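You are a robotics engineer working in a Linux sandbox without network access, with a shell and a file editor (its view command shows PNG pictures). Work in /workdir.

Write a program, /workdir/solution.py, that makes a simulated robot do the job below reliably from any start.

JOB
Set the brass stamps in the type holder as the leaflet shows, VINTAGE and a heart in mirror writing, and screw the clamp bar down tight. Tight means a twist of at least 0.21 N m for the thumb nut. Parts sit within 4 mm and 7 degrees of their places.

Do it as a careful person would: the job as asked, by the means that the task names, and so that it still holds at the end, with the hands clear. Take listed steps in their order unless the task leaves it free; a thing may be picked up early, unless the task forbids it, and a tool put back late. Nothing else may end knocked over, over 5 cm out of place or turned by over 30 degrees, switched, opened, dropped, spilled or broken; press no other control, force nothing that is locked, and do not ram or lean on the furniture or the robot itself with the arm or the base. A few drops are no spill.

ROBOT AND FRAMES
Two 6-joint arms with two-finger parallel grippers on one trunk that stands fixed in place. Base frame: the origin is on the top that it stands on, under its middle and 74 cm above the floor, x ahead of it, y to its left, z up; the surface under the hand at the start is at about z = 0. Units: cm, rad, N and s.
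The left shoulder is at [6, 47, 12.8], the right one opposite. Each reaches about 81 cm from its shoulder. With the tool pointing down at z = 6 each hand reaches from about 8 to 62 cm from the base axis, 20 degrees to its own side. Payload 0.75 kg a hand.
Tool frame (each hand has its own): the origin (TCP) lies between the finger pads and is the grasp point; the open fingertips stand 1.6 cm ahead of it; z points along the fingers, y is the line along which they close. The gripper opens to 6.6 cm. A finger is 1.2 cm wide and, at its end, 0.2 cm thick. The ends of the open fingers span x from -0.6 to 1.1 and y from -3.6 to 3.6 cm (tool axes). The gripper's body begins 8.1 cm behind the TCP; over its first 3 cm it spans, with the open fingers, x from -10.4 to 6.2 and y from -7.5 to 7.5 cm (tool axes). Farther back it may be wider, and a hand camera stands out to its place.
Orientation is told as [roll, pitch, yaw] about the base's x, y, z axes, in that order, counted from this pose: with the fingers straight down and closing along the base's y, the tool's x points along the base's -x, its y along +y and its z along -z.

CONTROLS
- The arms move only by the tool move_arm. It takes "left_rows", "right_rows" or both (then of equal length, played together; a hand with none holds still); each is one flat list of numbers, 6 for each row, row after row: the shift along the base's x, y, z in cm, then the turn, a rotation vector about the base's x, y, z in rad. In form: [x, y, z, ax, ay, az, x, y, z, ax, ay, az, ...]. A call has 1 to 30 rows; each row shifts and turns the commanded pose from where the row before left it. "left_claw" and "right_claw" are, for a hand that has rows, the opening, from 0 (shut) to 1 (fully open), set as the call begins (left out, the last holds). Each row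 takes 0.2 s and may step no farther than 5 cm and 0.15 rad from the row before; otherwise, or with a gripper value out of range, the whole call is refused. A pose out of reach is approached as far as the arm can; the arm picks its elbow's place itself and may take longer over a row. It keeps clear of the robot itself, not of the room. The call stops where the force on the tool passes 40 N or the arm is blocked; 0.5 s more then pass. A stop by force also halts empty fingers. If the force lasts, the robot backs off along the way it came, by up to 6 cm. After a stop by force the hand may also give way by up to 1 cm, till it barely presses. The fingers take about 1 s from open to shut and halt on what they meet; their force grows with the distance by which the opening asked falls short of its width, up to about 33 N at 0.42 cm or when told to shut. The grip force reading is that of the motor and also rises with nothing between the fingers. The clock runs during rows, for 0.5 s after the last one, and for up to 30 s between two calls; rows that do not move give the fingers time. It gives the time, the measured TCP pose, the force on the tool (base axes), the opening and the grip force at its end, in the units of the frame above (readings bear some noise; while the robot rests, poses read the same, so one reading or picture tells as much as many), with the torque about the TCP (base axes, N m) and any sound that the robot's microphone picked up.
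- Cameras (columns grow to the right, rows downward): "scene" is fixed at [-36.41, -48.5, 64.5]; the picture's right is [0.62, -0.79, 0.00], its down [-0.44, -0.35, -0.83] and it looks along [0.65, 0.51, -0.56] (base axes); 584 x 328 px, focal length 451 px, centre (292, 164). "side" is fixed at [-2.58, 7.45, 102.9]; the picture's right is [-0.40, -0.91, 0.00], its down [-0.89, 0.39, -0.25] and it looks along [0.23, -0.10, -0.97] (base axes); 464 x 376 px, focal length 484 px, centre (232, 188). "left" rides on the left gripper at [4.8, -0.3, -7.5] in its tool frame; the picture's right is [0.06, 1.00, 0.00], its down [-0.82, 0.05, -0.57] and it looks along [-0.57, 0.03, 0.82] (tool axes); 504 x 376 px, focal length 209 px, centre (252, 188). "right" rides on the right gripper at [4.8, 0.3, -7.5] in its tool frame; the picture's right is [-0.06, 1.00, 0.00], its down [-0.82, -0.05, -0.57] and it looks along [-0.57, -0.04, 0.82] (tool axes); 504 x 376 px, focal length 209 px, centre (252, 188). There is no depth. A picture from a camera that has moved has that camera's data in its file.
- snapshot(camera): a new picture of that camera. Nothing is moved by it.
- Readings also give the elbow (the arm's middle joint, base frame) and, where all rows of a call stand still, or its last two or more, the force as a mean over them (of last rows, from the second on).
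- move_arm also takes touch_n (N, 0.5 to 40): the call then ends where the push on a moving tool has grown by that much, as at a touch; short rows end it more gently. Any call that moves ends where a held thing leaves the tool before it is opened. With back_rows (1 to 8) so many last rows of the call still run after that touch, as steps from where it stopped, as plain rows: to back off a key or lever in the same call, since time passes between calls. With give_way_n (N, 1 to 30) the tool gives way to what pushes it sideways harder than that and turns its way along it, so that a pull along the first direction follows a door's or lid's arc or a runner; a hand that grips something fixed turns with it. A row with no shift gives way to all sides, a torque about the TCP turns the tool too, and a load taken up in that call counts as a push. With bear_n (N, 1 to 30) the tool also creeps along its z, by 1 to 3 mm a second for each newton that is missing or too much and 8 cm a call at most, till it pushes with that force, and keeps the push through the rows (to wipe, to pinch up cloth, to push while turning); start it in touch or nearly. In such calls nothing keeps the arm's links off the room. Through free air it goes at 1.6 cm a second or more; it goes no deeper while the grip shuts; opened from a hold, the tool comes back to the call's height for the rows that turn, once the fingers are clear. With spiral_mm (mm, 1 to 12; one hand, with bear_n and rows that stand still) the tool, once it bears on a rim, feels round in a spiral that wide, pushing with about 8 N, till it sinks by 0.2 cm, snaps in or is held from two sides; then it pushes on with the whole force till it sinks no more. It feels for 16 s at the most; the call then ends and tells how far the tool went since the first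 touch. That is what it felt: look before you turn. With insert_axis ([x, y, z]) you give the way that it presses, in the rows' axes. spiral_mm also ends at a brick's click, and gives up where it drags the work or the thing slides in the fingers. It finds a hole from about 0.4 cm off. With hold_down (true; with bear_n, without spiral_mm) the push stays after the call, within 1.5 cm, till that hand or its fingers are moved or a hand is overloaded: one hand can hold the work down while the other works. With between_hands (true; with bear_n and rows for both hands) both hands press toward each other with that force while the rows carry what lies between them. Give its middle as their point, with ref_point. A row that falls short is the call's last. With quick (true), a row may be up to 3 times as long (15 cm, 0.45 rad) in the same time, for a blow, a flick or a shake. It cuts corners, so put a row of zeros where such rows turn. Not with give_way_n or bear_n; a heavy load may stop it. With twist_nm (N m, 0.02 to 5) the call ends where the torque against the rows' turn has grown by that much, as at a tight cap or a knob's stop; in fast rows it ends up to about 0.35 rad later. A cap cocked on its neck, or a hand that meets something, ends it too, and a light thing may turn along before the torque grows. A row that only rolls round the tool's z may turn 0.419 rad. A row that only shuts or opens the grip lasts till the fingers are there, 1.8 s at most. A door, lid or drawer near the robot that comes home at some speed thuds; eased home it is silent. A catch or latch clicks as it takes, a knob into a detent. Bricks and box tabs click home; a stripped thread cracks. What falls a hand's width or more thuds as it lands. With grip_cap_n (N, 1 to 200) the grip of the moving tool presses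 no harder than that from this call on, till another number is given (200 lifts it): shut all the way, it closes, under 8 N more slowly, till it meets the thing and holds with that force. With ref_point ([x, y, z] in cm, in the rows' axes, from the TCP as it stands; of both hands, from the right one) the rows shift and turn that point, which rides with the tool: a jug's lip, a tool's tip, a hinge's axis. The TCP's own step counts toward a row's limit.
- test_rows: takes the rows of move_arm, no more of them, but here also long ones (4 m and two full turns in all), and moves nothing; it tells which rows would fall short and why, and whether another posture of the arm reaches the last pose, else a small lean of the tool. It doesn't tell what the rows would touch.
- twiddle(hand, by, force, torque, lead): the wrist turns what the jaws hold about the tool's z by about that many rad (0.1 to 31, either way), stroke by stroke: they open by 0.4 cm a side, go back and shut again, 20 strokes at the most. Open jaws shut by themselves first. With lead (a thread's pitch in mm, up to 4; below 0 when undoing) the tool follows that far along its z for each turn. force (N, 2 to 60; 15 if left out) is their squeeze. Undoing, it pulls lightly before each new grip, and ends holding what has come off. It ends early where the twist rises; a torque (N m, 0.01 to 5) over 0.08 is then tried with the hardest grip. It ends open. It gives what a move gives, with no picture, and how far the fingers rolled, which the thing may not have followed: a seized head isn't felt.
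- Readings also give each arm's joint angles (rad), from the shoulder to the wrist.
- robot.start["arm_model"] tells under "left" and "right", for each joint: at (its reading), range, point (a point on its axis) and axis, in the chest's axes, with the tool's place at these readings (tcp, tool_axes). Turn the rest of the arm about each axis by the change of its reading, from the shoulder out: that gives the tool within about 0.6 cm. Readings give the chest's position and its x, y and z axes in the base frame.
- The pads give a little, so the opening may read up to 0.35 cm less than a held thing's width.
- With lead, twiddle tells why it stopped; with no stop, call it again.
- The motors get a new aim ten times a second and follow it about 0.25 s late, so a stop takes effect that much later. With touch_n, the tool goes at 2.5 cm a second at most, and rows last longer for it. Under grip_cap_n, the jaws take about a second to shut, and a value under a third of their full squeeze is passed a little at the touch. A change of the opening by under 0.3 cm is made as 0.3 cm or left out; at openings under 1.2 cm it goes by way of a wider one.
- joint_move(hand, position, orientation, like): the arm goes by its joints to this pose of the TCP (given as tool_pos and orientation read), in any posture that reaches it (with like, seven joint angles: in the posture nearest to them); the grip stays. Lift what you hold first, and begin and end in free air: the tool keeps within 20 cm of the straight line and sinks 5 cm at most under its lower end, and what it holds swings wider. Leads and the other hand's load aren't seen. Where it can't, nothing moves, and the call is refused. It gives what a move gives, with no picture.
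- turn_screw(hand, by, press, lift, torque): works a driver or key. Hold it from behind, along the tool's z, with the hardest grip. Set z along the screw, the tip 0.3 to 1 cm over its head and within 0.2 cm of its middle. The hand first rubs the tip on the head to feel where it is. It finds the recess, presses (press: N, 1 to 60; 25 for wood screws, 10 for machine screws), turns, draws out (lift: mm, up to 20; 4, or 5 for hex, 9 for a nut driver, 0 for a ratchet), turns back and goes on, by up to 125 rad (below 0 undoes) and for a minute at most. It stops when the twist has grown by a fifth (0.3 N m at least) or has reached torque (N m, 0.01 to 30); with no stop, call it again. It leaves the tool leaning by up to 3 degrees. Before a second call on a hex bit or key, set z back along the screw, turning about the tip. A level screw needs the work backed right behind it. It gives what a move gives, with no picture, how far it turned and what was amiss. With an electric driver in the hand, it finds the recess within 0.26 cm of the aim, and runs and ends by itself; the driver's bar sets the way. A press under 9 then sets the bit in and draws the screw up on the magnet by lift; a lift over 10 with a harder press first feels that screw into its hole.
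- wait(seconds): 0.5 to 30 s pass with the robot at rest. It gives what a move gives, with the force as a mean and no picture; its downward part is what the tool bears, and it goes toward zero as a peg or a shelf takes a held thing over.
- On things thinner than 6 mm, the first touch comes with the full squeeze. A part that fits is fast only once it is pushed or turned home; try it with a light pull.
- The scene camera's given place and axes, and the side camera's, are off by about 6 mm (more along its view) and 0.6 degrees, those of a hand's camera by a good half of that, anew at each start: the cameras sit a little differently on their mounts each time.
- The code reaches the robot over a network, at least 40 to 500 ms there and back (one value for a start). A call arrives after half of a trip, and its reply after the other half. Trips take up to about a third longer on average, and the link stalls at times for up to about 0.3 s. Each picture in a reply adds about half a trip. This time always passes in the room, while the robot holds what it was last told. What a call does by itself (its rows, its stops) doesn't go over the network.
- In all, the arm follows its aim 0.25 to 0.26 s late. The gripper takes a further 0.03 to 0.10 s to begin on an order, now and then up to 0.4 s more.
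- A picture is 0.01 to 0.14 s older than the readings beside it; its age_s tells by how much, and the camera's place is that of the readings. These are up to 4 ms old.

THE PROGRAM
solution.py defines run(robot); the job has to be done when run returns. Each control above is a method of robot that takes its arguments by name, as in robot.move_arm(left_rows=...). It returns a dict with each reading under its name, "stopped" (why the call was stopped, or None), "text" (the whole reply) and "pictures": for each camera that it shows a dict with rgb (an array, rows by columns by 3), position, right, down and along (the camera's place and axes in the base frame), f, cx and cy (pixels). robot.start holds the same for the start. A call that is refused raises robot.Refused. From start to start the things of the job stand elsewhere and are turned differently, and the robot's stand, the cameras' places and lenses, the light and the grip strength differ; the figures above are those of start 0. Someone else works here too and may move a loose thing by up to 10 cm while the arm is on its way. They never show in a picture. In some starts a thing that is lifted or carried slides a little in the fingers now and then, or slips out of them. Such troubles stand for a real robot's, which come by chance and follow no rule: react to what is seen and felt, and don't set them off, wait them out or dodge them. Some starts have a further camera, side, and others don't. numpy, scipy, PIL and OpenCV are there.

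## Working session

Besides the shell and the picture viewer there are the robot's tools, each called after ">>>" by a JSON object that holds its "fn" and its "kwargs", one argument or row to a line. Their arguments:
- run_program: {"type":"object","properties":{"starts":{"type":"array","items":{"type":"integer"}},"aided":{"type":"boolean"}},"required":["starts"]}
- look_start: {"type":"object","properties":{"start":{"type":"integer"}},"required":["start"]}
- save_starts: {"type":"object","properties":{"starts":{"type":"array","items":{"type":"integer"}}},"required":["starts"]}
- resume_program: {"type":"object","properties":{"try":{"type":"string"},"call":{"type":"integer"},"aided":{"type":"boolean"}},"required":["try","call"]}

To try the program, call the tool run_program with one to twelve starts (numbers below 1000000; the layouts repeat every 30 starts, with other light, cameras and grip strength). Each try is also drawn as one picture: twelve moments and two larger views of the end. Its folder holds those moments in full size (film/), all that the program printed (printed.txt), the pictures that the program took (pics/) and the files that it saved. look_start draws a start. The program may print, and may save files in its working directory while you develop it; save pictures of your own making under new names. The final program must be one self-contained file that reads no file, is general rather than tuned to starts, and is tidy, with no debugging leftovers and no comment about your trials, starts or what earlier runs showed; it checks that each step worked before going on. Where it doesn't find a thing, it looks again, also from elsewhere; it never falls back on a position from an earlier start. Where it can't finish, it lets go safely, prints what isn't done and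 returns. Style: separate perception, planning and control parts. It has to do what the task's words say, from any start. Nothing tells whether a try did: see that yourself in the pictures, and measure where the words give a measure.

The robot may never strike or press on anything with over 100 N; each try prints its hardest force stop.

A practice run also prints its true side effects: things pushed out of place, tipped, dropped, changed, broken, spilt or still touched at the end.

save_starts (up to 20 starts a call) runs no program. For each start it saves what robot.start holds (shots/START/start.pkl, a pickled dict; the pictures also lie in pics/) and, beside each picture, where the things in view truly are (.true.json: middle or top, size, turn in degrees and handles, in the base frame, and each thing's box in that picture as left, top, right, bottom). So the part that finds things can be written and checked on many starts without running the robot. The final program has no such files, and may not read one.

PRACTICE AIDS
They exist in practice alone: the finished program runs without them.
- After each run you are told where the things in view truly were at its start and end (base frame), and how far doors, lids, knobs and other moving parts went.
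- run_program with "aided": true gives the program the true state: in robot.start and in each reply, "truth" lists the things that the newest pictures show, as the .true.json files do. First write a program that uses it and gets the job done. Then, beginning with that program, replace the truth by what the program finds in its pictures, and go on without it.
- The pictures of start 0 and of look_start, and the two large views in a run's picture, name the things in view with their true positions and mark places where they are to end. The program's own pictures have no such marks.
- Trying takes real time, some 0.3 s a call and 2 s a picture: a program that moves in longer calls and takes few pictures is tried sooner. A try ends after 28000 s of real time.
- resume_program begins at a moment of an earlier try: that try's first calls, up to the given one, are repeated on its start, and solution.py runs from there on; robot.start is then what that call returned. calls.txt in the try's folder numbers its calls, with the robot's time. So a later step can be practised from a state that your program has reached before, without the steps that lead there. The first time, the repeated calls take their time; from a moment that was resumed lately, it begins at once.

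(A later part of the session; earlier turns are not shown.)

View /workdir/tmp/a.png

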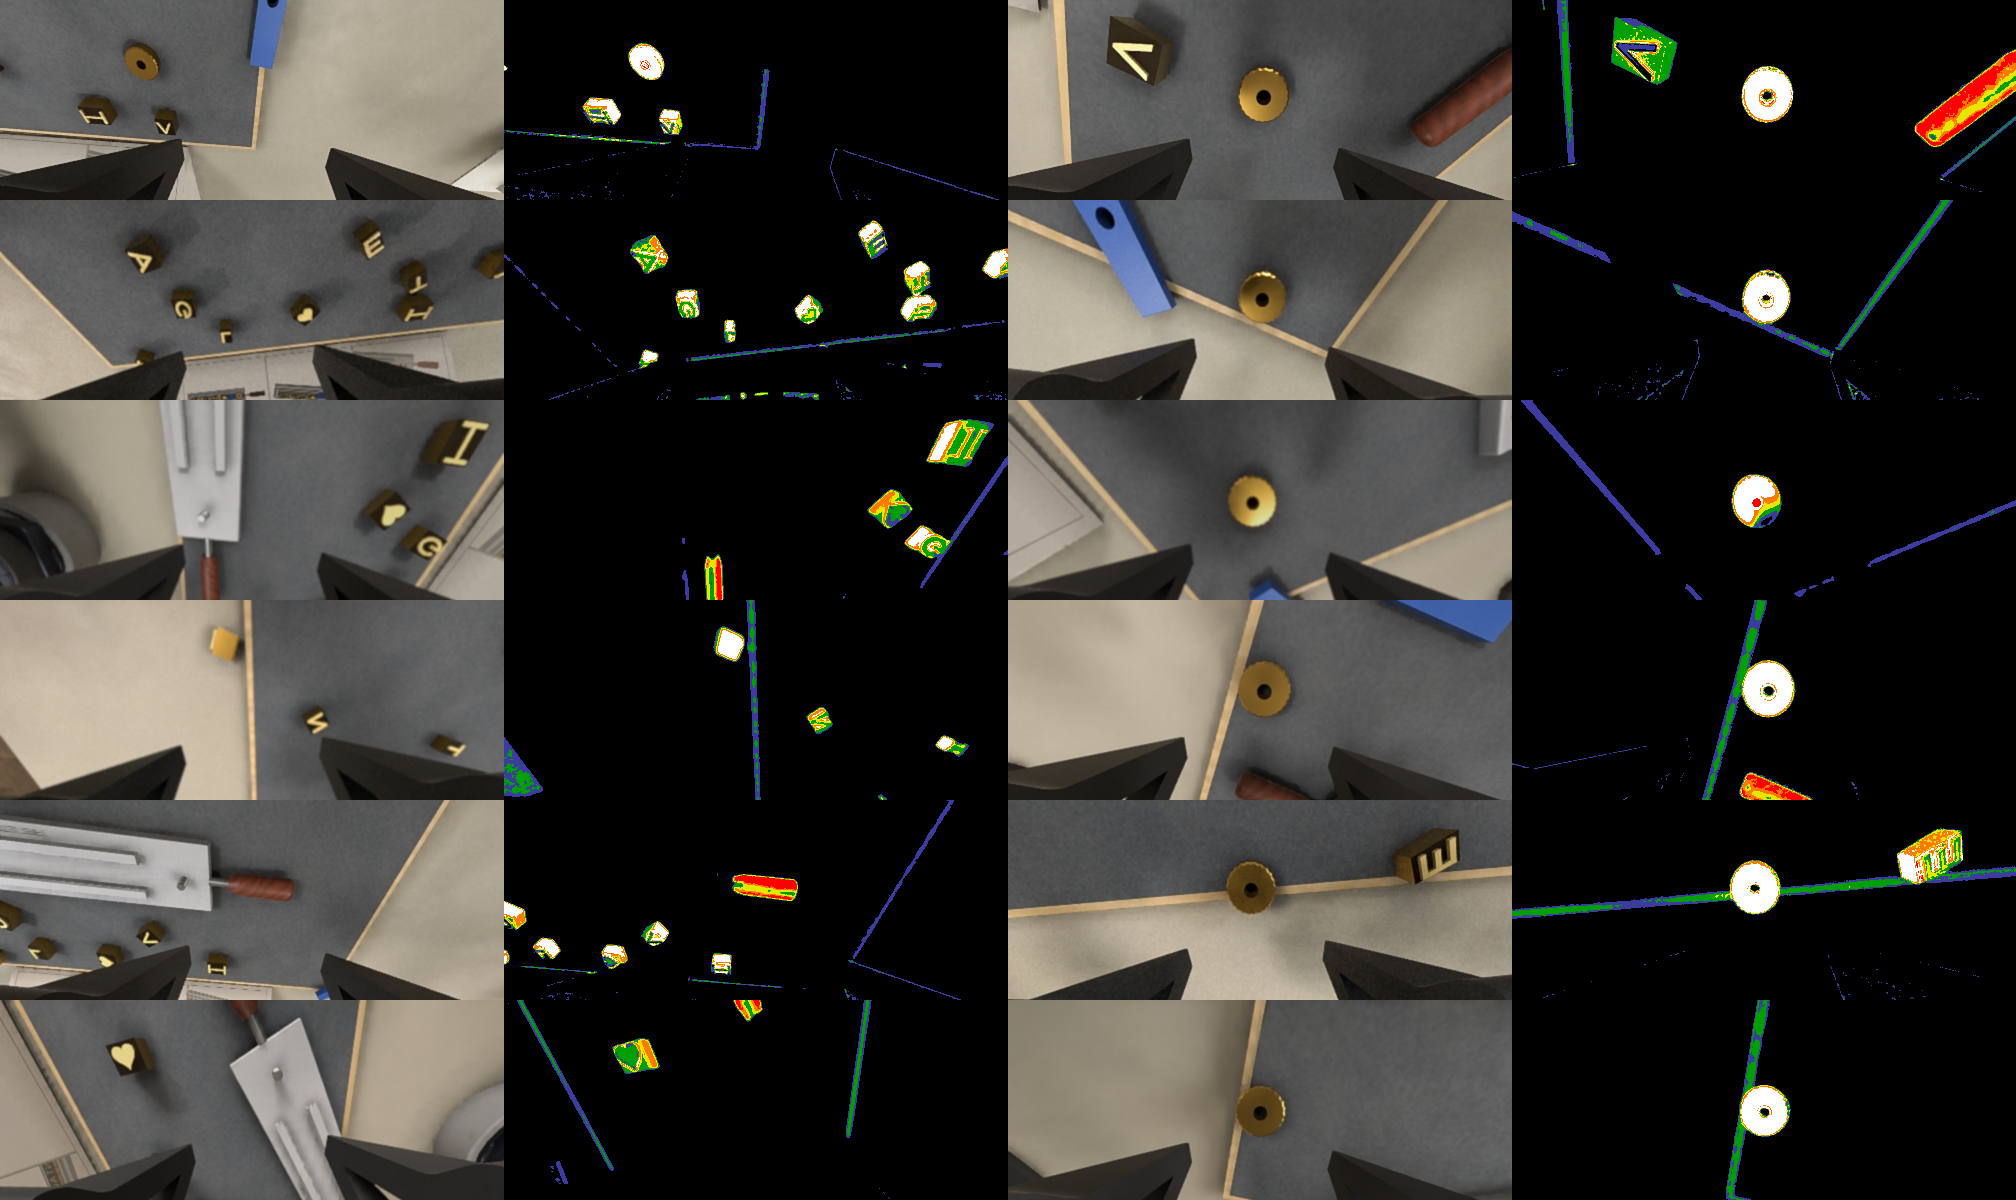

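```bash
cd /workdir && ls -la . src tmp runs | head -150 && cat src/a_base.py src/b_control.py
```

```text
.:
total 116
drwxr-xr-x  9 agent agent  4096 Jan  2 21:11 .
drwxr-xr-x 22 root  root   4096 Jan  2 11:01 ..
drwxr-xr-x  2 agent agent  4096 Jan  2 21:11 __pycache__
-rw-r--r--  1 agent agent 25565 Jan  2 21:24 core.py
-rw-r--r--  1 agent agent  1614 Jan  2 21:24 devlog.py
-rw-r--r--  1 agent agent  1538 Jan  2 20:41 explib.py
-rw-r--r--  1 agent agent  1307 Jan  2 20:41 kin.py
drwxr-xr-x  2 agent agent  4096 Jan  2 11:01 pics
drwxr-xr-x 18 agent agent  4096 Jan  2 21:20 runs
drwxr-xr-x 32 agent agent  4096 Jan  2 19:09 shots
-rw-r--r--  1 agent agent 26071 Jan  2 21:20 solution.py
drwxr-xr-x  2 agent agent  4096 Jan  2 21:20 src
drwxr-xr-x  3 agent agent  4096 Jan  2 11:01 start0
drwxr-xr-x  2 agent agent  4096 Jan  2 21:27 tmp
-rw-r--r--  1 agent agent   603 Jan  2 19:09 tools.py
-rw-r--r--  1 agent agent  2956 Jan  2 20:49 vis0.py

runs:
total 72
drwxr-xr-x 18 agent agent 4096 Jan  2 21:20 .
drwxr-xr-x  9 agent agent 4096 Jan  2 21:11 ..
drwxr-xr-x  4 agent agent 4096 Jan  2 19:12 003_start0
drwxr-xr-x  4 agent agent 4096 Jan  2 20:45 004_start0
drwxr-xr-x  4 agent agent 4096 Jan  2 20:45 004_start10
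drwxr-xr-x  4 agent agent 4096 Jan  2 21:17 005_start0
drwxr-xr-x  4 agent agent 4096 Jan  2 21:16 005_start1
drwxr-xr-x  4 agent agent 4096 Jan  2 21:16 005_start11
drwxr-xr-x  4 agent agent 4096 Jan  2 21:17 005_start12
drwxr-xr-x  4 agent agent 4096 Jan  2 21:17 005_start15
drwxr-xr-x  4 agent agent 4096 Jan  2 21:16 005_start2
drwxr-xr-x  4 agent agent 4096 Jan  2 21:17 005_start20
drwxr-xr-x  4 agent agent 4096 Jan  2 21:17 005_start23
drwxr-xr-x  4 agent agent 4096 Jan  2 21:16 005_start4
drwxr-xr-x  4 agent agent 4096 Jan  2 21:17 005_start5
drwxr-xr-x  4 agent agent 4096 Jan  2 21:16 005_start8
drwxr-xr-x  4 agent agent 4096 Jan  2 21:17 005_start9
drwxr-xr-x  4 agent agent 4096 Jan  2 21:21 006_start0

src:
total 48
drwxr-xr-x 2 agent agent  4096 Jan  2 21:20 .
drwxr-xr-x 9 agent agent  4096 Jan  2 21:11 ..
-rw-r--r-- 1 agent agent  4645 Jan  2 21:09 a_base.py
-rw-r--r-- 1 agent agent  3493 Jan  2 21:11 b_control.py
-rw-r--r-- 1 agent agent 17427 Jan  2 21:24 c_vision.py
-rw-r--r-- 1 agent agent  1029 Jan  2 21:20 x_ctl.py
-rw-r--r-- 1 agent agent  2579 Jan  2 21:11 x_explore.py

tmp:
total 36972
drwxr-xr-x 2 agent agent     4096 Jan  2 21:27 .
drwxr-xr-x 9 agent agent     4096 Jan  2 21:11 ..
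-rw-r--r-- 1 agent agent  1358676 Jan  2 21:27 a.png
-rw-r--r-- 1 agent agent  1695866 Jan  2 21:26 b.png
-rw-r--r-- 1 agent agent   709662 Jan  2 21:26 c.png
-rw-r--r-- 1 agent agent     1559 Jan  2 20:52 c1.py
-rw-r--r-- 1 agent agent      603 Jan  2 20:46 db.py
-rw-r--r-- 1 agent agent      800 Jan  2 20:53 db2.py
-rw-r--r-- 1 agent agent      505 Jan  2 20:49 e1.py
-rw-r--r-- 1 agent agent     1678 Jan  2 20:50 e2.py
-rw-r--r-- 1 agent agent     3261 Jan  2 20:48 fing.pkl
-rw-r--r-- 1 agent agent     2210 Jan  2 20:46 fing.py
-rw-r--r-- 1 agent agent     4954 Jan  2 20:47 fing2.py
-rw-r--r-- 1 agent agent     1543 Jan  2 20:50 g1.py
-rw-r--r-- 1 agent agent 17755729 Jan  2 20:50 glyphs.pkl
-rw-r--r-- 1 agent agent      460 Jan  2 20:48 h0.py
-rw-r--r-- 1 agent agent     4214 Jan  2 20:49 h1.py
-rw-r--r-- 1 agent agent  3036389 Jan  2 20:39 left.png
-rw-r--r-- 1 agent agent      869 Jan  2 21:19 m1.py
-rw-r--r-- 1 agent agent     1194 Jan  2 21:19 m2.py
-rw-r--r-- 1 agent agent     1013 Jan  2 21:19 m3.py
-rw-r--r-- 1 agent agent      598 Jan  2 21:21 m4.py
-rw-r--r-- 1 agent agent      978 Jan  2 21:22 m5.py
-rw-r--r-- 1 agent agent      795 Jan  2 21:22 m6.py
-rw-r--r-- 1 agent agent      773 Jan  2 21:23 m7.py
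-rw-r--r-- 1 agent agent     1115 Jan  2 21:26 p0.py
-rw-r--r-- 1 agent agent      588 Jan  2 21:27 p1.py
-rw-r--r-- 1 agent agent     2199 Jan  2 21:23 r1.py
-rw-r--r-- 1 agent agent      685 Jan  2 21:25 r2.py
-rw-r--r-- 1 agent agent  2948792 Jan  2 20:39 right.png
-rw-r--r-- 1 agent agent  3675601 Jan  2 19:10 sc0.png
-rw-r--r-- 1 agent agent  3612440 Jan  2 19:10 sc1.png
-rw-r--r-- 1 agent agent  1781652 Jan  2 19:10 sc2.png
-rw-r--r-- 1 agent agent  1159760 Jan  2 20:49 views.pkl
"""Set the line VINTAGE + heart in the type holder and clamp it with the bar and the thumb nut.

Parts of this file: geometry, control (the arms), perception (the hand cameras), planning
(grasps and paths) and the job itself. Lengths are in cm, angles in rad, poses are 4 x 4 matrices.
"""
import itertools
import math

import cv2
import numpy as np

# ----------------------------------------------------------------------------------------------
# Geometry
# ----------------------------------------------------------------------------------------------

X, Y, Z = np.eye(3)
SIDE = {'left': 1, 'right': -1}


def rot(vector):
    """Rotation matrix of a rotation vector."""
    return cv2.Rodrigues(np.asarray(vector, float))[0]


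def rotvec(matrix):
    """Rotation vector of a rotation matrix."""
    skew = np.array([matrix[2, 1] - matrix[1, 2], matrix[0, 2] - matrix[2, 0], matrix[1, 0] - matrix[0, 1]]) / 2
    if np.trace(matrix) > 2.99:
        return skew
    return cv2.Rodrigues(np.ascontiguousarray(matrix))[0].ravel()


def pose(position=(0, 0, 0), rotation=np.eye(3)):
    result = np.eye(4)
    result[:3, :3], result[:3, 3] = rotation, position
    return result


def flat_pose(x, y, z, yaw):
    return pose((x, y, z), rot(yaw * Z))


def inverse(frame):
    return pose(-frame[:3, 3] @ frame[:3, :3], frame[:3, :3].T)


def apply(frame, points):
    return np.asarray(points) @ frame[:3, :3].T + frame[:3, 3]


def shifted(frame, shift):
    return pose(frame[:3, 3] + shift, frame[:3, :3])


def twisted(frame, twist, pivot):
    """The frame turned by twist[3:] about the pivot and shifted by twist[:3]."""
    turn = rot(twist[3:])
    return pose(turn @ (frame[:3, 3] - pivot) + pivot + twist[:3], turn @ frame[:3, :3])


def difference(start, end):
    """Shift and rotation vector that take one pose to another."""
    return np.r_[end[:3, 3] - start[:3, 3], rotvec(end[:3, :3] @ start[:3, :3].T)]


def unit(vectors):
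    return vectors / (np.linalg.norm(vectors, axis=-1, keepdims=True) + 1e-12)


def yaw_of(frame):
    return math.atan2(frame[1, 0], frame[0, 0])


def tool_pose(position, roll=0.0, pitch=0.0, yaw=0.0):
    """Tool pose in the robot's convention: all angles zero is fingers straight down."""
    return pose(position, rot(yaw * Z) @ rot(pitch * Y) @ rot(roll * X) @ np.diag([-1.0, 1.0, -1.0]))


UPPER_ARM = np.array([5.95, 0.0, 30.0])
FOREARM, HAND_LENGTH = 30.0, 20.0


def shoulder(hand):
    return np.array([6.0, 47.0 * SIDE[hand], 12.8])


def arm_frames(hand, q):
    """Tool pose, joint axes and joint positions at the joint angles q."""
    axes, frames, turn = [], [], np.eye(3)
    for axis, angle in zip((Z, Y, Y, Z, Y, Z), q):
        axes.append(turn @ axis)
        turn = turn @ rot(axis * angle)
        frames.append(turn)
    elbow = shoulder(hand) + frames[1] @ UPPER_ARM
    wrist = elbow + FOREARM * frames[2][:, 2]
    joints = [shoulder(hand)] * 2 + [elbow] + [wrist] * 3
    return pose(wrist + HAND_LENGTH * turn[:, 2], turn), np.array(axes), np.array(joints)


def forward(hand, q):
    return arm_frames(hand, q)[0]


def joint_angles(hand, tool):
    """Elbow-up joint angles for a tool pose; a pose out of reach gives a straight elbow."""
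    x, y, z = tool[:3, 3] - HAND_LENGTH * tool[:3, 2] - shoulder(hand)
    upper, kink = math.hypot(*UPPER_ARM), math.atan2(UPPER_ARM[0], UPPER_ARM[2])
    cosine = (x * x + y * y + z * z - upper ** 2 - FOREARM ** 2) / (2 * upper * FOREARM)
    bend = math.acos(min(1.0, max(-1.0, cosine)))
    waist = math.atan2(y, x)
    lean = math.atan2(math.hypot(x, y), z) - math.atan2(FOREARM * math.sin(bend), upper + FOREARM * math.cos(bend))
    w = (rot(waist * Z) @ rot((lean + bend) * Y)).T @ tool[:3, :3]
    return np.array([waist, lean - kink, bend + kink, math.atan2(w[1, 2], w[0, 2]),
                     math.acos(min(1.0, max(-1.0, w[2, 2]))), math.atan2(w[2, 1], -w[2, 0])])


def joint_path(hand, start, end, spacing=3.0):
    """Joint angles along a straight line of the TCP, with the wrist roll staying inside its range."""
    first, last = forward(hand, start), forward(hand, end)
    normal = np.cross(first[:3, 2], last[:3, 2])
    swing = unit(normal) * math.atan2(np.linalg.norm(normal), first[:3, 2] @ last[:3, 2])
    shift = last[:3, 3] - first[:3, 3]
    count = math.ceil(max(np.linalg.norm(shift) / spacing, np.abs(end - start).max() / 0.25, 1))
    path = []
    for part in np.arange(1, count) / count:
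        q = joint_angles(hand, pose(first[:3, 3] + part * shift, rot(part * swing) @ first[:3, :3]))
        q[5] = start[5] + part * (end[5] - start[5])
        path.append(q)
    return path + [end]


# ----------------------------------------------------------------------------------------------
# Control
# ----------------------------------------------------------------------------------------------

FULL_OPENING = 6.6
JOINT_TOLERANCE = np.array([0.0006, 0.0007, 0.0009, 0.002, 0.0015, 0.004])


class Trouble(Exception):
    """A step did not work out."""


class Arm:
    """Moves one arm by joint angles and makes up for the dead band that friction gives each joint."""

    def __init__(self, robot, hand):
        self.robot, self.hand = robot, hand
        self.band = np.array([0.005, 0.012, 0.011, 0.008, 0.005, 0.005])
        self.side = np.zeros(6)
        self.read(robot.start)

    def read(self, reply):
        self.q = joint_angles(self.hand, tool_pose(reply[self.hand + '_tool_pos'], *reply[self.hand + '_orientation']))
        self.width = reply[self.hand + '_width']
        self.force = np.array(reply[self.hand + '_wrist_force'])
        self.reply = reply

    def send(self, rows, opening=None, **options):
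        """Play the rows. Returns why the arm was stopped, or None."""
        if opening is not None:
            options[self.hand + '_claw'] = float(np.clip(opening / FULL_OPENING, 0, 1))
        for first in range(0, len(rows), 30):
            options[self.hand + '_rows'] = [float(value) for row in rows[first:first + 30] for value in row]
            self.read(self.robot.move_arm(**options))
            if self.reply['stopped']:
                return self.reply['stopped']
        return None

    def follow(self, path, opening=None, **options):
        """Run through a list of joint angles. A joint that turns round first takes up its dead band."""
        at, aims = self.q, [self.q + self.side * self.band]
        for q in path:
            moving = np.abs(q - at) > JOINT_TOLERANCE
            side = np.where(moving, np.sign(q - at), self.side)
            if len(aims) == 1 and np.any(side != self.side):
                aims.append(at + side * self.band)
            at, self.side = np.where(moving, q, at), side
            aims.append(at + side * self.band)
        poses, rows = [forward(self.hand, q) for q in aims], []
        for before, after in zip(poses, poses[1:]):
            step = difference(before, after)
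            count = math.ceil(max(np.linalg.norm(step[:3]) / 4.5, np.linalg.norm(step[3:]) / 0.14, 1))
            rows += [step / count] * count
        rows[-1:] = [rows[-1] * 0.7, rows[-1] * 0.3]
        return self.send(rows, opening, **options)

    def error(self, q):
        """How far the tool is from the pose of these joint angles, counting 0.05 rad as 0.1 cm."""
        step = difference(forward(self.hand, self.q), forward(self.hand, q))
        return max(np.linalg.norm(step[:3]), 2 * np.linalg.norm(step[3:]))

    def settle(self, q, tolerance, tries=4):
        for _ in range(tries):
            if self.error(q) < tolerance or self.follow([q]):
                break

    def grip(self, opening):
        return self.send([np.zeros(6)] * 2, opening)

    def measure_bands(self):
        """Rock all joints to and fro in free air and see how much of each stroke is lost."""
        home, stroke, lost = self.q, 0.02, []
        self.follow([home + 2 * stroke])
        for sign in (-1, 1):
            aim = self.q + sign * stroke
            self.follow([aim])
            lost.append(sign * (aim - self.q) / 2)
            self.band = np.clip(self.band + lost[-1] / len(lost), 0.001, 0.03)
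```

```bash
cd /workdir && cat src/c_vision.py
```

```text
# ----------------------------------------------------------------------------------------------
# Perception: pictures and edge models
# ----------------------------------------------------------------------------------------------

LIGHT = np.array([1.0, 1.0, 1.0]) / 3
WARM = np.array([1.0, 0.0, -1.0])
FINGERTIP = np.array([0.27, 0.0, 1.5])
# Corners of one finger (x, y outward from its pad, z) in the tool frame.
FINGER_END = np.array([[0.85, 0, 1.6], [-0.3, 0, 1.6], [0.85, 0.25, 1.6], [-0.3, 0.25, 1.6], [1.9, 2.6, -3.5],
                       [-2.6, 0.6, -5.2], [-2.6, 2.6, -5.5]])
FINGER_ROOT = np.array([[1.9, 2.6, -3.5], [2.5, 0.8, -4.3], [2.5, 2.6, -4.3], [2.4, 2.6, -5.4], [-2.6, 0.6, -5.2],
                        [-2.6, 2.6, -5.5], [1.5, 2.6, -7], [-2, 0.7, -7.5], [1.5, 0.7, -7]])


def both_fingers(points, width):
    return [points * [1, sign, 1] + [0, sign * width / 2, 0] for sign in (-1, 1)]


class View:
    """One picture of a hand camera. `camera` is its pose in the frame in which things are sought."""

    def __init__(self, picture, hand, q, width):
        self.hand, self.q, self.width = hand, q, width
        self.focal = picture['f']
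        self.centre = np.array([picture['cx'], picture['cy']]) - 0.5
        self.rgb = cv2.GaussianBlur(picture['rgb'].astype(np.float32), (0, 0), 0.6)
        self.free = np.zeros(self.rgb.shape[:2], np.uint8)
        self.free[2:-2, 2:-2] = 1
        self.camera = self.tool = np.eye(4)

    def mask_fingers(self, mount):
        self.camera = mount
        for corners in both_fingers(FINGER_END, self.width) + both_fingers(FINGER_ROOT, self.width):
            hull = cv2.convexHull(self.project(corners).round().astype(np.int32))
            cv2.fillConvexPoly(self.free, hull, 0)
            cv2.polylines(self.free, [hull], True, 0, 5)

    def project(self, points):
        local = (points - self.camera[:3, 3]) @ self.camera[:3, :3]
        return self.focal * local[..., :2] / np.maximum(local[..., 2:], 0.3) + self.centre

    def rays(self, pixels):
        local = (np.asarray(pixels, float) - self.centre) / self.focal
        return np.concatenate([local, np.ones_like(local[..., :1])], -1) @ self.camera[:3, :3].T

    def on_level(self, pixels, z):
        """Where the rays through the pixels reach the height z."""
        rays = self.rays(pixels)
        return self.camera[:3, 3] + rays * (z - self.camera[2, 3]) / np.minimum(rays[..., 2:], -1e-3)

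    def at(self, pixels):
        """Colours at a 2-D array of pixels, and which of them show the room rather than the fingers."""
        pixels = pixels.astype(np.float32)
        return (cv2.remap(self.rgb, pixels, None, cv2.INTER_LINEAR, borderMode=cv2.BORDER_REPLICATE),
                cv2.remap(self.free, pixels, None, cv2.INTER_NEAREST) > 0)


class Edges:
    """Sample points on the edges of a thing, in its own frame.

    Each line is (start, end, direction to the side where the channel is higher, channel, sample spacing).
    The boxes (low corner, high corner) are the solids that can hide samples.
    """

    def __init__(self, lines, boxes=()):
        samples = []
        for start, end, high, channel, spacing in lines:
            start, end = np.array(start, float), np.array(end, float)
            count = max(1, round(np.linalg.norm(end - start) / spacing))
            samples += [np.r_[start + (end - start) * (k + 0.5) / count, unit(end - start), high, channel]
                        for k in range(count)]
        self.points, self.along, self.high, self.channel = np.split(np.array(samples), 4, axis=1)
        self.boxes = [np.array(box, float) for box in boxes]

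    def visible(self, eye):
        seen, rays = np.ones(len(self.points), bool), eye - self.points + 1e-9
        for low, high in self.boxes:
            one, other = (low + 0.02 - self.points) / rays, (high - 0.02 - self.points) / rays
            seen &= np.maximum(one, other).min(1) < np.maximum(np.minimum(one, other).max(1), 0)
        return seen


def match_edges(view, edges, frame, radius):
    """Look for each visible edge sample within radius pixels of where the frame puts it.

    Returns the samples' places, how their pixels move across the edge per cm, the offsets found
    (pixels) and the number of samples that should have been seen.
    """
    eye, axes = view.camera[:3, 3], view.camera[:3, :3]
    points = apply(frame, edges.points)
    pixels = view.project(points)
    keep = edges.visible(apply(inverse(frame), eye)) & view.at(pixels[None])[1][0] & ((points - eye) @ axes[:, 2] > 1)
    if not keep.any():
        return points[keep], points[keep], np.zeros(0), 0
    points, pixels = points[keep], pixels[keep]
    normal = np.cross(points - eye, edges.along[keep] @ frame[:3, :3].T)
    normal *= np.where((normal * (edges.high[keep] @ frame[:3, :3].T)).sum(1) < 0, -1, 1)[:, None]
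    normal /= np.linalg.norm(normal @ axes[:, :2], axis=1)[:, None] + 1e-9
    slope = normal * view.focal / ((points - eye) @ axes[:, 2])[:, None]

    step, reach = max(0.5, radius / 12), (1 if radius < 6 else 2)
    count = round(radius / step) + reach + 1
    offsets = np.arange(-count, count + 1) * step
    colours, free = view.at(pixels[:, None] + offsets[:, None] * (normal @ axes[:, :2])[:, None])
    change = colours[:, 2 * reach:] - colours[:, :-2 * reach]
    channel = edges.channel[keep]
    rise = np.where(channel.any(1)[:, None], np.einsum('nkc,nc->nk', change, channel), np.linalg.norm(change, axis=2))
    offsets = offsets[reach:-reach]
    peak = (rise[:, 1:-1] >= rise[:, :-2]) & (rise[:, 1:-1] >= rise[:, 2:]) & free[:, reach + 1:-reach - 1]
    score = np.where(peak, rise[:, 1:-1], 0) / (1 + (offsets[1:-1] / radius) ** 2)
    best, rows = score.argmax(1) + 1, np.arange(len(points))
    left, top, right = rise[rows, best - 1], rise[rows, best], rise[rows, best + 1]
    offset = offsets[best] + step * 0.5 * (left - right) / np.minimum(left - 2 * top + right, -1e-6)
    found = score.max(1) > 2.5
    return points[found], slope[found], offset[found], len(points)


def twist_rows(points, slope, pivot):
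    """How the samples' pixels move when the thing is shifted and turned about the pivot."""
    return np.hstack([slope, np.cross(points - pivot, slope)])


def edge_weights(offset, radius):
    spread = max(radius / 3, 0.7)
    return 1 / (spread ** 2 + offset ** 2)


def finger_edges(width):
    lines = []
    for sign, ends in zip((-1, 1), both_fingers(np.array(
            [[0.828, 0.194, 1.561], [1.583, 1.812, -2.2], [-0.192, 0.015, 1.331], [-2.215, 0.575, -4.141],
             [0.622, -0.002, 1.516], [-0.081, -0.009, 1.497]]), width)):
        lines += [(ends[0], ends[1], X, LIGHT, 0.3), (ends[2], ends[3], -sign * Y, LIGHT, 0.3),
                  (ends[4], ends[5], -sign * Y, LIGHT, 0.25)]
    return Edges(lines)


def find_mount(hand, views):
    """Pose of a hand's camera in the tool frame, from pictures of its fingers at several openings."""
    tilt, roll = math.radians(35), rot(-0.0596 * SIDE[hand] * Z)
    axes = np.array([Y, [-math.cos(tilt), 0, -math.sin(tilt)], [-math.sin(tilt), 0, math.cos(tilt)]]).T
    built = pose(roll @ [4.8, 0, -7.5], roll @ axes)
    prior, twist = np.diag(1 / np.array([0.28, 0.28, 0.4, 0.005, 0.005, 0.005]) ** 2), np.zeros(6)
    models = [finger_edges(view.width) for view in views]
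    for radius in (30, 30, 30, 20, 20, 20, 10, 10, 5, 5, 3, 3, 2, 2):
        matrix, vector = prior.copy(), -prior @ twist
        for view, edges in zip(views, models):
            view.camera = twisted(built, twist, built[:3, 3])
            points, slope, offset, _ = match_edges(view, edges, np.eye(4), radius)
            rows = -twist_rows(points, slope, view.camera[:3, 3])
            weighted = rows.T * edge_weights(offset, radius)
            matrix, vector = matrix + weighted @ rows, vector + weighted @ offset
        twist = twist + np.linalg.solve(matrix, vector)
    return twisted(built, twist, built[:3, 3])


# ----------------------------------------------------------------------------------------------
# Perception: board, holder and the arms' true poses
# ----------------------------------------------------------------------------------------------

# The board's frame lies on the mat, x along its length. The holder's frame lies on the mat under
# its middle, x toward the stop and y toward the top of the letters.
MAT_LEVEL = 1.12
BOARD_HALF, MAT_HALF = np.array([31.0, 14.0]), np.array([30.4, 13.4])
PLATE_ENDS, PLATE_HALF, PLATE_TOP = (-7.97, 16.39), 3.185, 1.35
RAIL_START, RAIL_INNER, RAIL_OUTER, RAIL_TOP, STOP_FACE = -1.66, 1.28, 2.0, 2.3, 15.01
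HOLDER_BOXES = [((PLATE_ENDS[0], -PLATE_HALF, 0), (PLATE_ENDS[1], PLATE_HALF, PLATE_TOP)),
                ((RAIL_START, RAIL_INNER, 0), (PLATE_ENDS[1], RAIL_OUTER, RAIL_TOP)),
                ((RAIL_START, -RAIL_OUTER, 0), (PLATE_ENDS[1], -RAIL_INNER, RAIL_TOP)),
                ((STOP_FACE, -RAIL_OUTER, 0), (PLATE_ENDS[1], RAIL_OUTER, RAIL_TOP)),
                ((-16.4, -1.1, 0.2), (PLATE_ENDS[0], 1.1, 2.4))]


def mat_edges(channel):
    a, b = MAT_HALF
    return Edges([line for s in (-1, 1) for line in (((-a, s * b, 0), (a, s * b, 0), s * Y, channel, 1.0),
                                                     ((s * a, -b, 0), (s * a, b, 0), s * X, channel, 1.0))])


def holder_edges(with_rails):
    (rear, front), lines = PLATE_ENDS, []
    for s in (-1, 1):
        lines += [((rear, s * PLATE_HALF, PLATE_TOP), (front, s * PLATE_HALF, PLATE_TOP), -s * Y, LIGHT, 0.6),
                  ((rear, s * PLATE_HALF, PLATE_TOP), (rear, s * 0.8, PLATE_TOP), X, LIGHT, 0.4),
                  ((front, s * PLATE_HALF, PLATE_TOP), (front, s * RAIL_OUTER, PLATE_TOP), -X, LIGHT, 0.4),
                  ((front, 0, RAIL_TOP), (front, s * RAIL_OUTER, RAIL_TOP), -X, LIGHT, 0.5)]
        if with_rails:
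            lines += [((RAIL_START, s * RAIL_INNER, RAIL_TOP), (STOP_FACE, s * RAIL_INNER, RAIL_TOP), s * Y, LIGHT, 0.7),
                      ((RAIL_START, s * RAIL_OUTER, RAIL_TOP), (front, s * RAIL_OUTER, RAIL_TOP), -s * Y, LIGHT, 0.7),
                      ((RAIL_START, s * RAIL_INNER, RAIL_TOP), (RAIL_START, s * RAIL_OUTER, RAIL_TOP), X, LIGHT, 0.3),
                      ((STOP_FACE, 0, RAIL_TOP), (STOP_FACE, s * RAIL_INNER, RAIL_TOP), X, LIGHT, 0.4)]
    return Edges(lines, HOLDER_BOXES)


COARSE_EDGES = {'board': mat_edges(LIGHT), 'holder': holder_edges(False)}
FINE_EDGES = {'board': mat_edges(WARM), 'holder': holder_edges(True)}


def top_view(views, level, cell=0.5):
    """The pictures blended into one map of the table. Returns the cells' places and their colours."""
    xs, ys = np.meshgrid(np.arange(4, 58, cell), np.arange(-52, 52, cell), indexing='ij')
    places = np.dstack([xs, ys, np.full_like(xs, level)])
    total, weight = np.zeros(places.shape), np.zeros(xs.shape)
    for view in views:
        colours, free = view.at(view.project(places))
        share = free / np.sum((places - view.camera[:3, 3]) ** 2, axis=2) ** 2
        total, weight = total + colours * share[..., None], weight + share
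    with np.errstate(invalid='ignore'):
        return places, total / weight[..., None]


def best_placement(places, features, regions, yaws):
    """Slide and turn a pattern over feature maps. regions(x, y) gives (higher, lower) areas for each map."""
    cell = places[1, 0, 0] - places[0, 0, 0]
    xs, ys = np.meshgrid(*[np.arange(-34, 34.01, cell)] * 2, indexing='ij')
    maps = [np.nan_to_num(feature - np.nanmedian(feature)).astype(np.float32) for feature in features]
    results = []
    for yaw in yaws:
        areas = regions(xs * math.cos(yaw) + ys * math.sin(yaw), ys * math.cos(yaw) - xs * math.sin(yaw))
        score = sum(cv2.filter2D(feature, -1, higher / higher.sum() - lower / lower.sum(), borderType=cv2.BORDER_CONSTANT)
                    for feature, (higher, lower) in zip(maps, areas))
        results.append((score.max(), *places[np.unravel_index(score.argmax(), score.shape)][:2], yaw))
    return np.array(max(results)[1:])


def find_board(places, colours):
    """The mat is a dark rectangle in a light frame, lying across the front of the robot."""
    def regions(x, y):
        outside = np.maximum(np.abs(x) - MAT_HALF[0], np.abs(y) - MAT_HALF[1])
        return [((outside > 0) & (outside < 2), (outside < 0) & (outside > -4))]
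    light = colours @ LIGHT
    light = np.clip(light / np.nanmedian(light), 0.55, 1.0)
    return best_placement(places, [light], regions, np.radians(np.arange(-120, -59, 2)))


def find_holder(places, colours):
    """The holder is a light plate on the mat with a red handle at one end."""
    def regions(x, y):
        plate = np.maximum(np.abs(x - np.mean(PLATE_ENDS)) - np.ptp(PLATE_ENDS) / 2, np.abs(y) - PLATE_HALF)
        handle = np.maximum(np.abs(x + 13.3) - 3.1, np.abs(y) - 1.0)
        return [(plate < 0, (plate > 0) & (plate < 1.5)), (handle < 0, (handle > 0.5) & (handle < 2))]
    logs = np.log(colours + 10)
    return best_placement(places, [logs[..., 2], logs[..., 0] - logs[..., 1]], regions, np.radians(np.arange(0, 360, 3)))


class Registration:
    """Joint estimate of the board, the holder and what each arm's readings miss.

    For an arm the unknowns are six joint offsets and a turn of its camera about the fingertips;
    for the board and the holder x, y and yaw. Each picture also gets a small pose error of its own.
    """
    SLOTS = {'left': slice(0, 9), 'right': slice(9, 18), 'board': slice(18, 21), 'holder': slice(21, 24)}
    ARM_SPREAD = [0.03, 0.02, 0.02, 0.06, 0.05, 0.06, 0.008, 0.008, 0.008]
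    PICTURE_SPREAD = np.array([0.06, 0.06, 0.06, 0.003, 0.003, 0.003])

    def __init__(self):
        self.mounts = {}
        self.x = np.zeros(24)
        information = np.diag(np.array(self.ARM_SPREAD * 2 + [3, 3, 0.1] * 2) ** -2.0)
        for hand, side in SIDE.items():
            # The readings are off by degrees in direction, but only by millimetres in place.
            tool, axes, joints = arm_frames(hand, joint_angles(hand, tool_pose((30, 15 * side, 10))))
            rows = np.zeros((3, 24))
            rows[:, self.SLOTS[hand]][:, :6] = np.cross(axes, tool[:3, 3] - joints).T
            information += rows.T @ rows / 0.5 ** 2
        self.covariance = np.linalg.inv(information)

    def offsets(self, hand):
        return self.x[self.SLOTS[hand]][:6]

    def frame(self, name):
        x, y, yaw = self.x[self.SLOTS[name]]
        return flat_pose(x, y, MAT_LEVEL, yaw)

    def loosen(self, name, spread):
        """Allow for the thing having shifted by about this much."""
        slot = self.SLOTS[name]
        self.covariance[slot, slot] += np.diag([spread, spread, spread / 12]) ** 2

    def place(self, view, error=np.zeros(6)):
        """Set the poses of the view's tool and camera. Returns how the camera moves with the arm's unknowns."""
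        values = self.x[self.SLOTS[view.hand]]
        tool, axes, joints = arm_frames(view.hand, view.q + values[:6])
        pivot = apply(tool, FINGERTIP)
        view.tool = twisted(tool, error, pivot)
        view.camera = view.tool @ twisted(self.mounts[view.hand], np.r_[0, 0, 0, values[6:]], FINGERTIP)
        return np.block([[np.cross(axes, pivot - joints).T, np.zeros((3, 3))], [axes.T, tool[:3, :3]]])

    def equations(self, view, error, radius):
        """Normal equations of one picture in the 24 unknowns and its own error."""
        by_arm = self.place(view, error)
        matrix = np.diag(np.r_[np.zeros(24), self.PICTURE_SPREAD ** -2.0])
        vector = np.r_[np.zeros(24), -error / self.PICTURE_SPREAD ** 2]
        view.support = {}
        for name, edges in (FINE_EDGES if radius < 5 else COARSE_EDGES).items():
            frame = self.frame(name)
            points, slope, offset, expected = match_edges(view, edges, frame, radius)
            view.support[name] = (int(np.sum(np.abs(offset) < 1)), expected)
            rows = np.zeros((len(offset), 30))
            rows[:, 24:] = -twist_rows(points, slope, apply(view.tool, FINGERTIP))
            rows[:, self.SLOTS[view.hand]] = rows[:, 24:] @ by_arm
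            rows[:, self.SLOTS[name]] = twist_rows(points, slope, frame[:3, 3])[:, [0, 1, 5]]
            weighted = rows.T * edge_weights(offset, radius) / 3
            matrix, vector = matrix + weighted @ rows, vector + weighted @ offset
        return matrix, vector

    def absorb(self, views, radii):
        """Refine the estimate with new pictures, searching for edges within each radius in turn."""
        start, prior = self.x.copy(), np.linalg.inv(self.covariance)
        errors = [np.zeros(6) for _ in views]
        for radius in radii:
            total, pull, own = prior.copy(), prior @ (start - self.x), []
            for view, error in zip(views, errors):
                matrix, vector = self.equations(view, error, radius)
                own.append(np.linalg.solve(matrix[24:, 24:], np.c_[matrix[24:, :24], vector[24:]]))
                total += matrix[:24, :24] - matrix[:24, 24:] @ own[-1][:, :24]
                pull += vector[:24] - matrix[:24, 24:] @ own[-1][:, 24]
            step = np.linalg.solve(total, pull)
            self.x += step
            errors = [error + terms[:, 24] - terms[:, :24] @ step for error, terms in zip(errors, own)]
        self.covariance = np.linalg.inv(total)
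        for view, error in zip(views, errors):
            self.place(view, error)
            view.error = error
```

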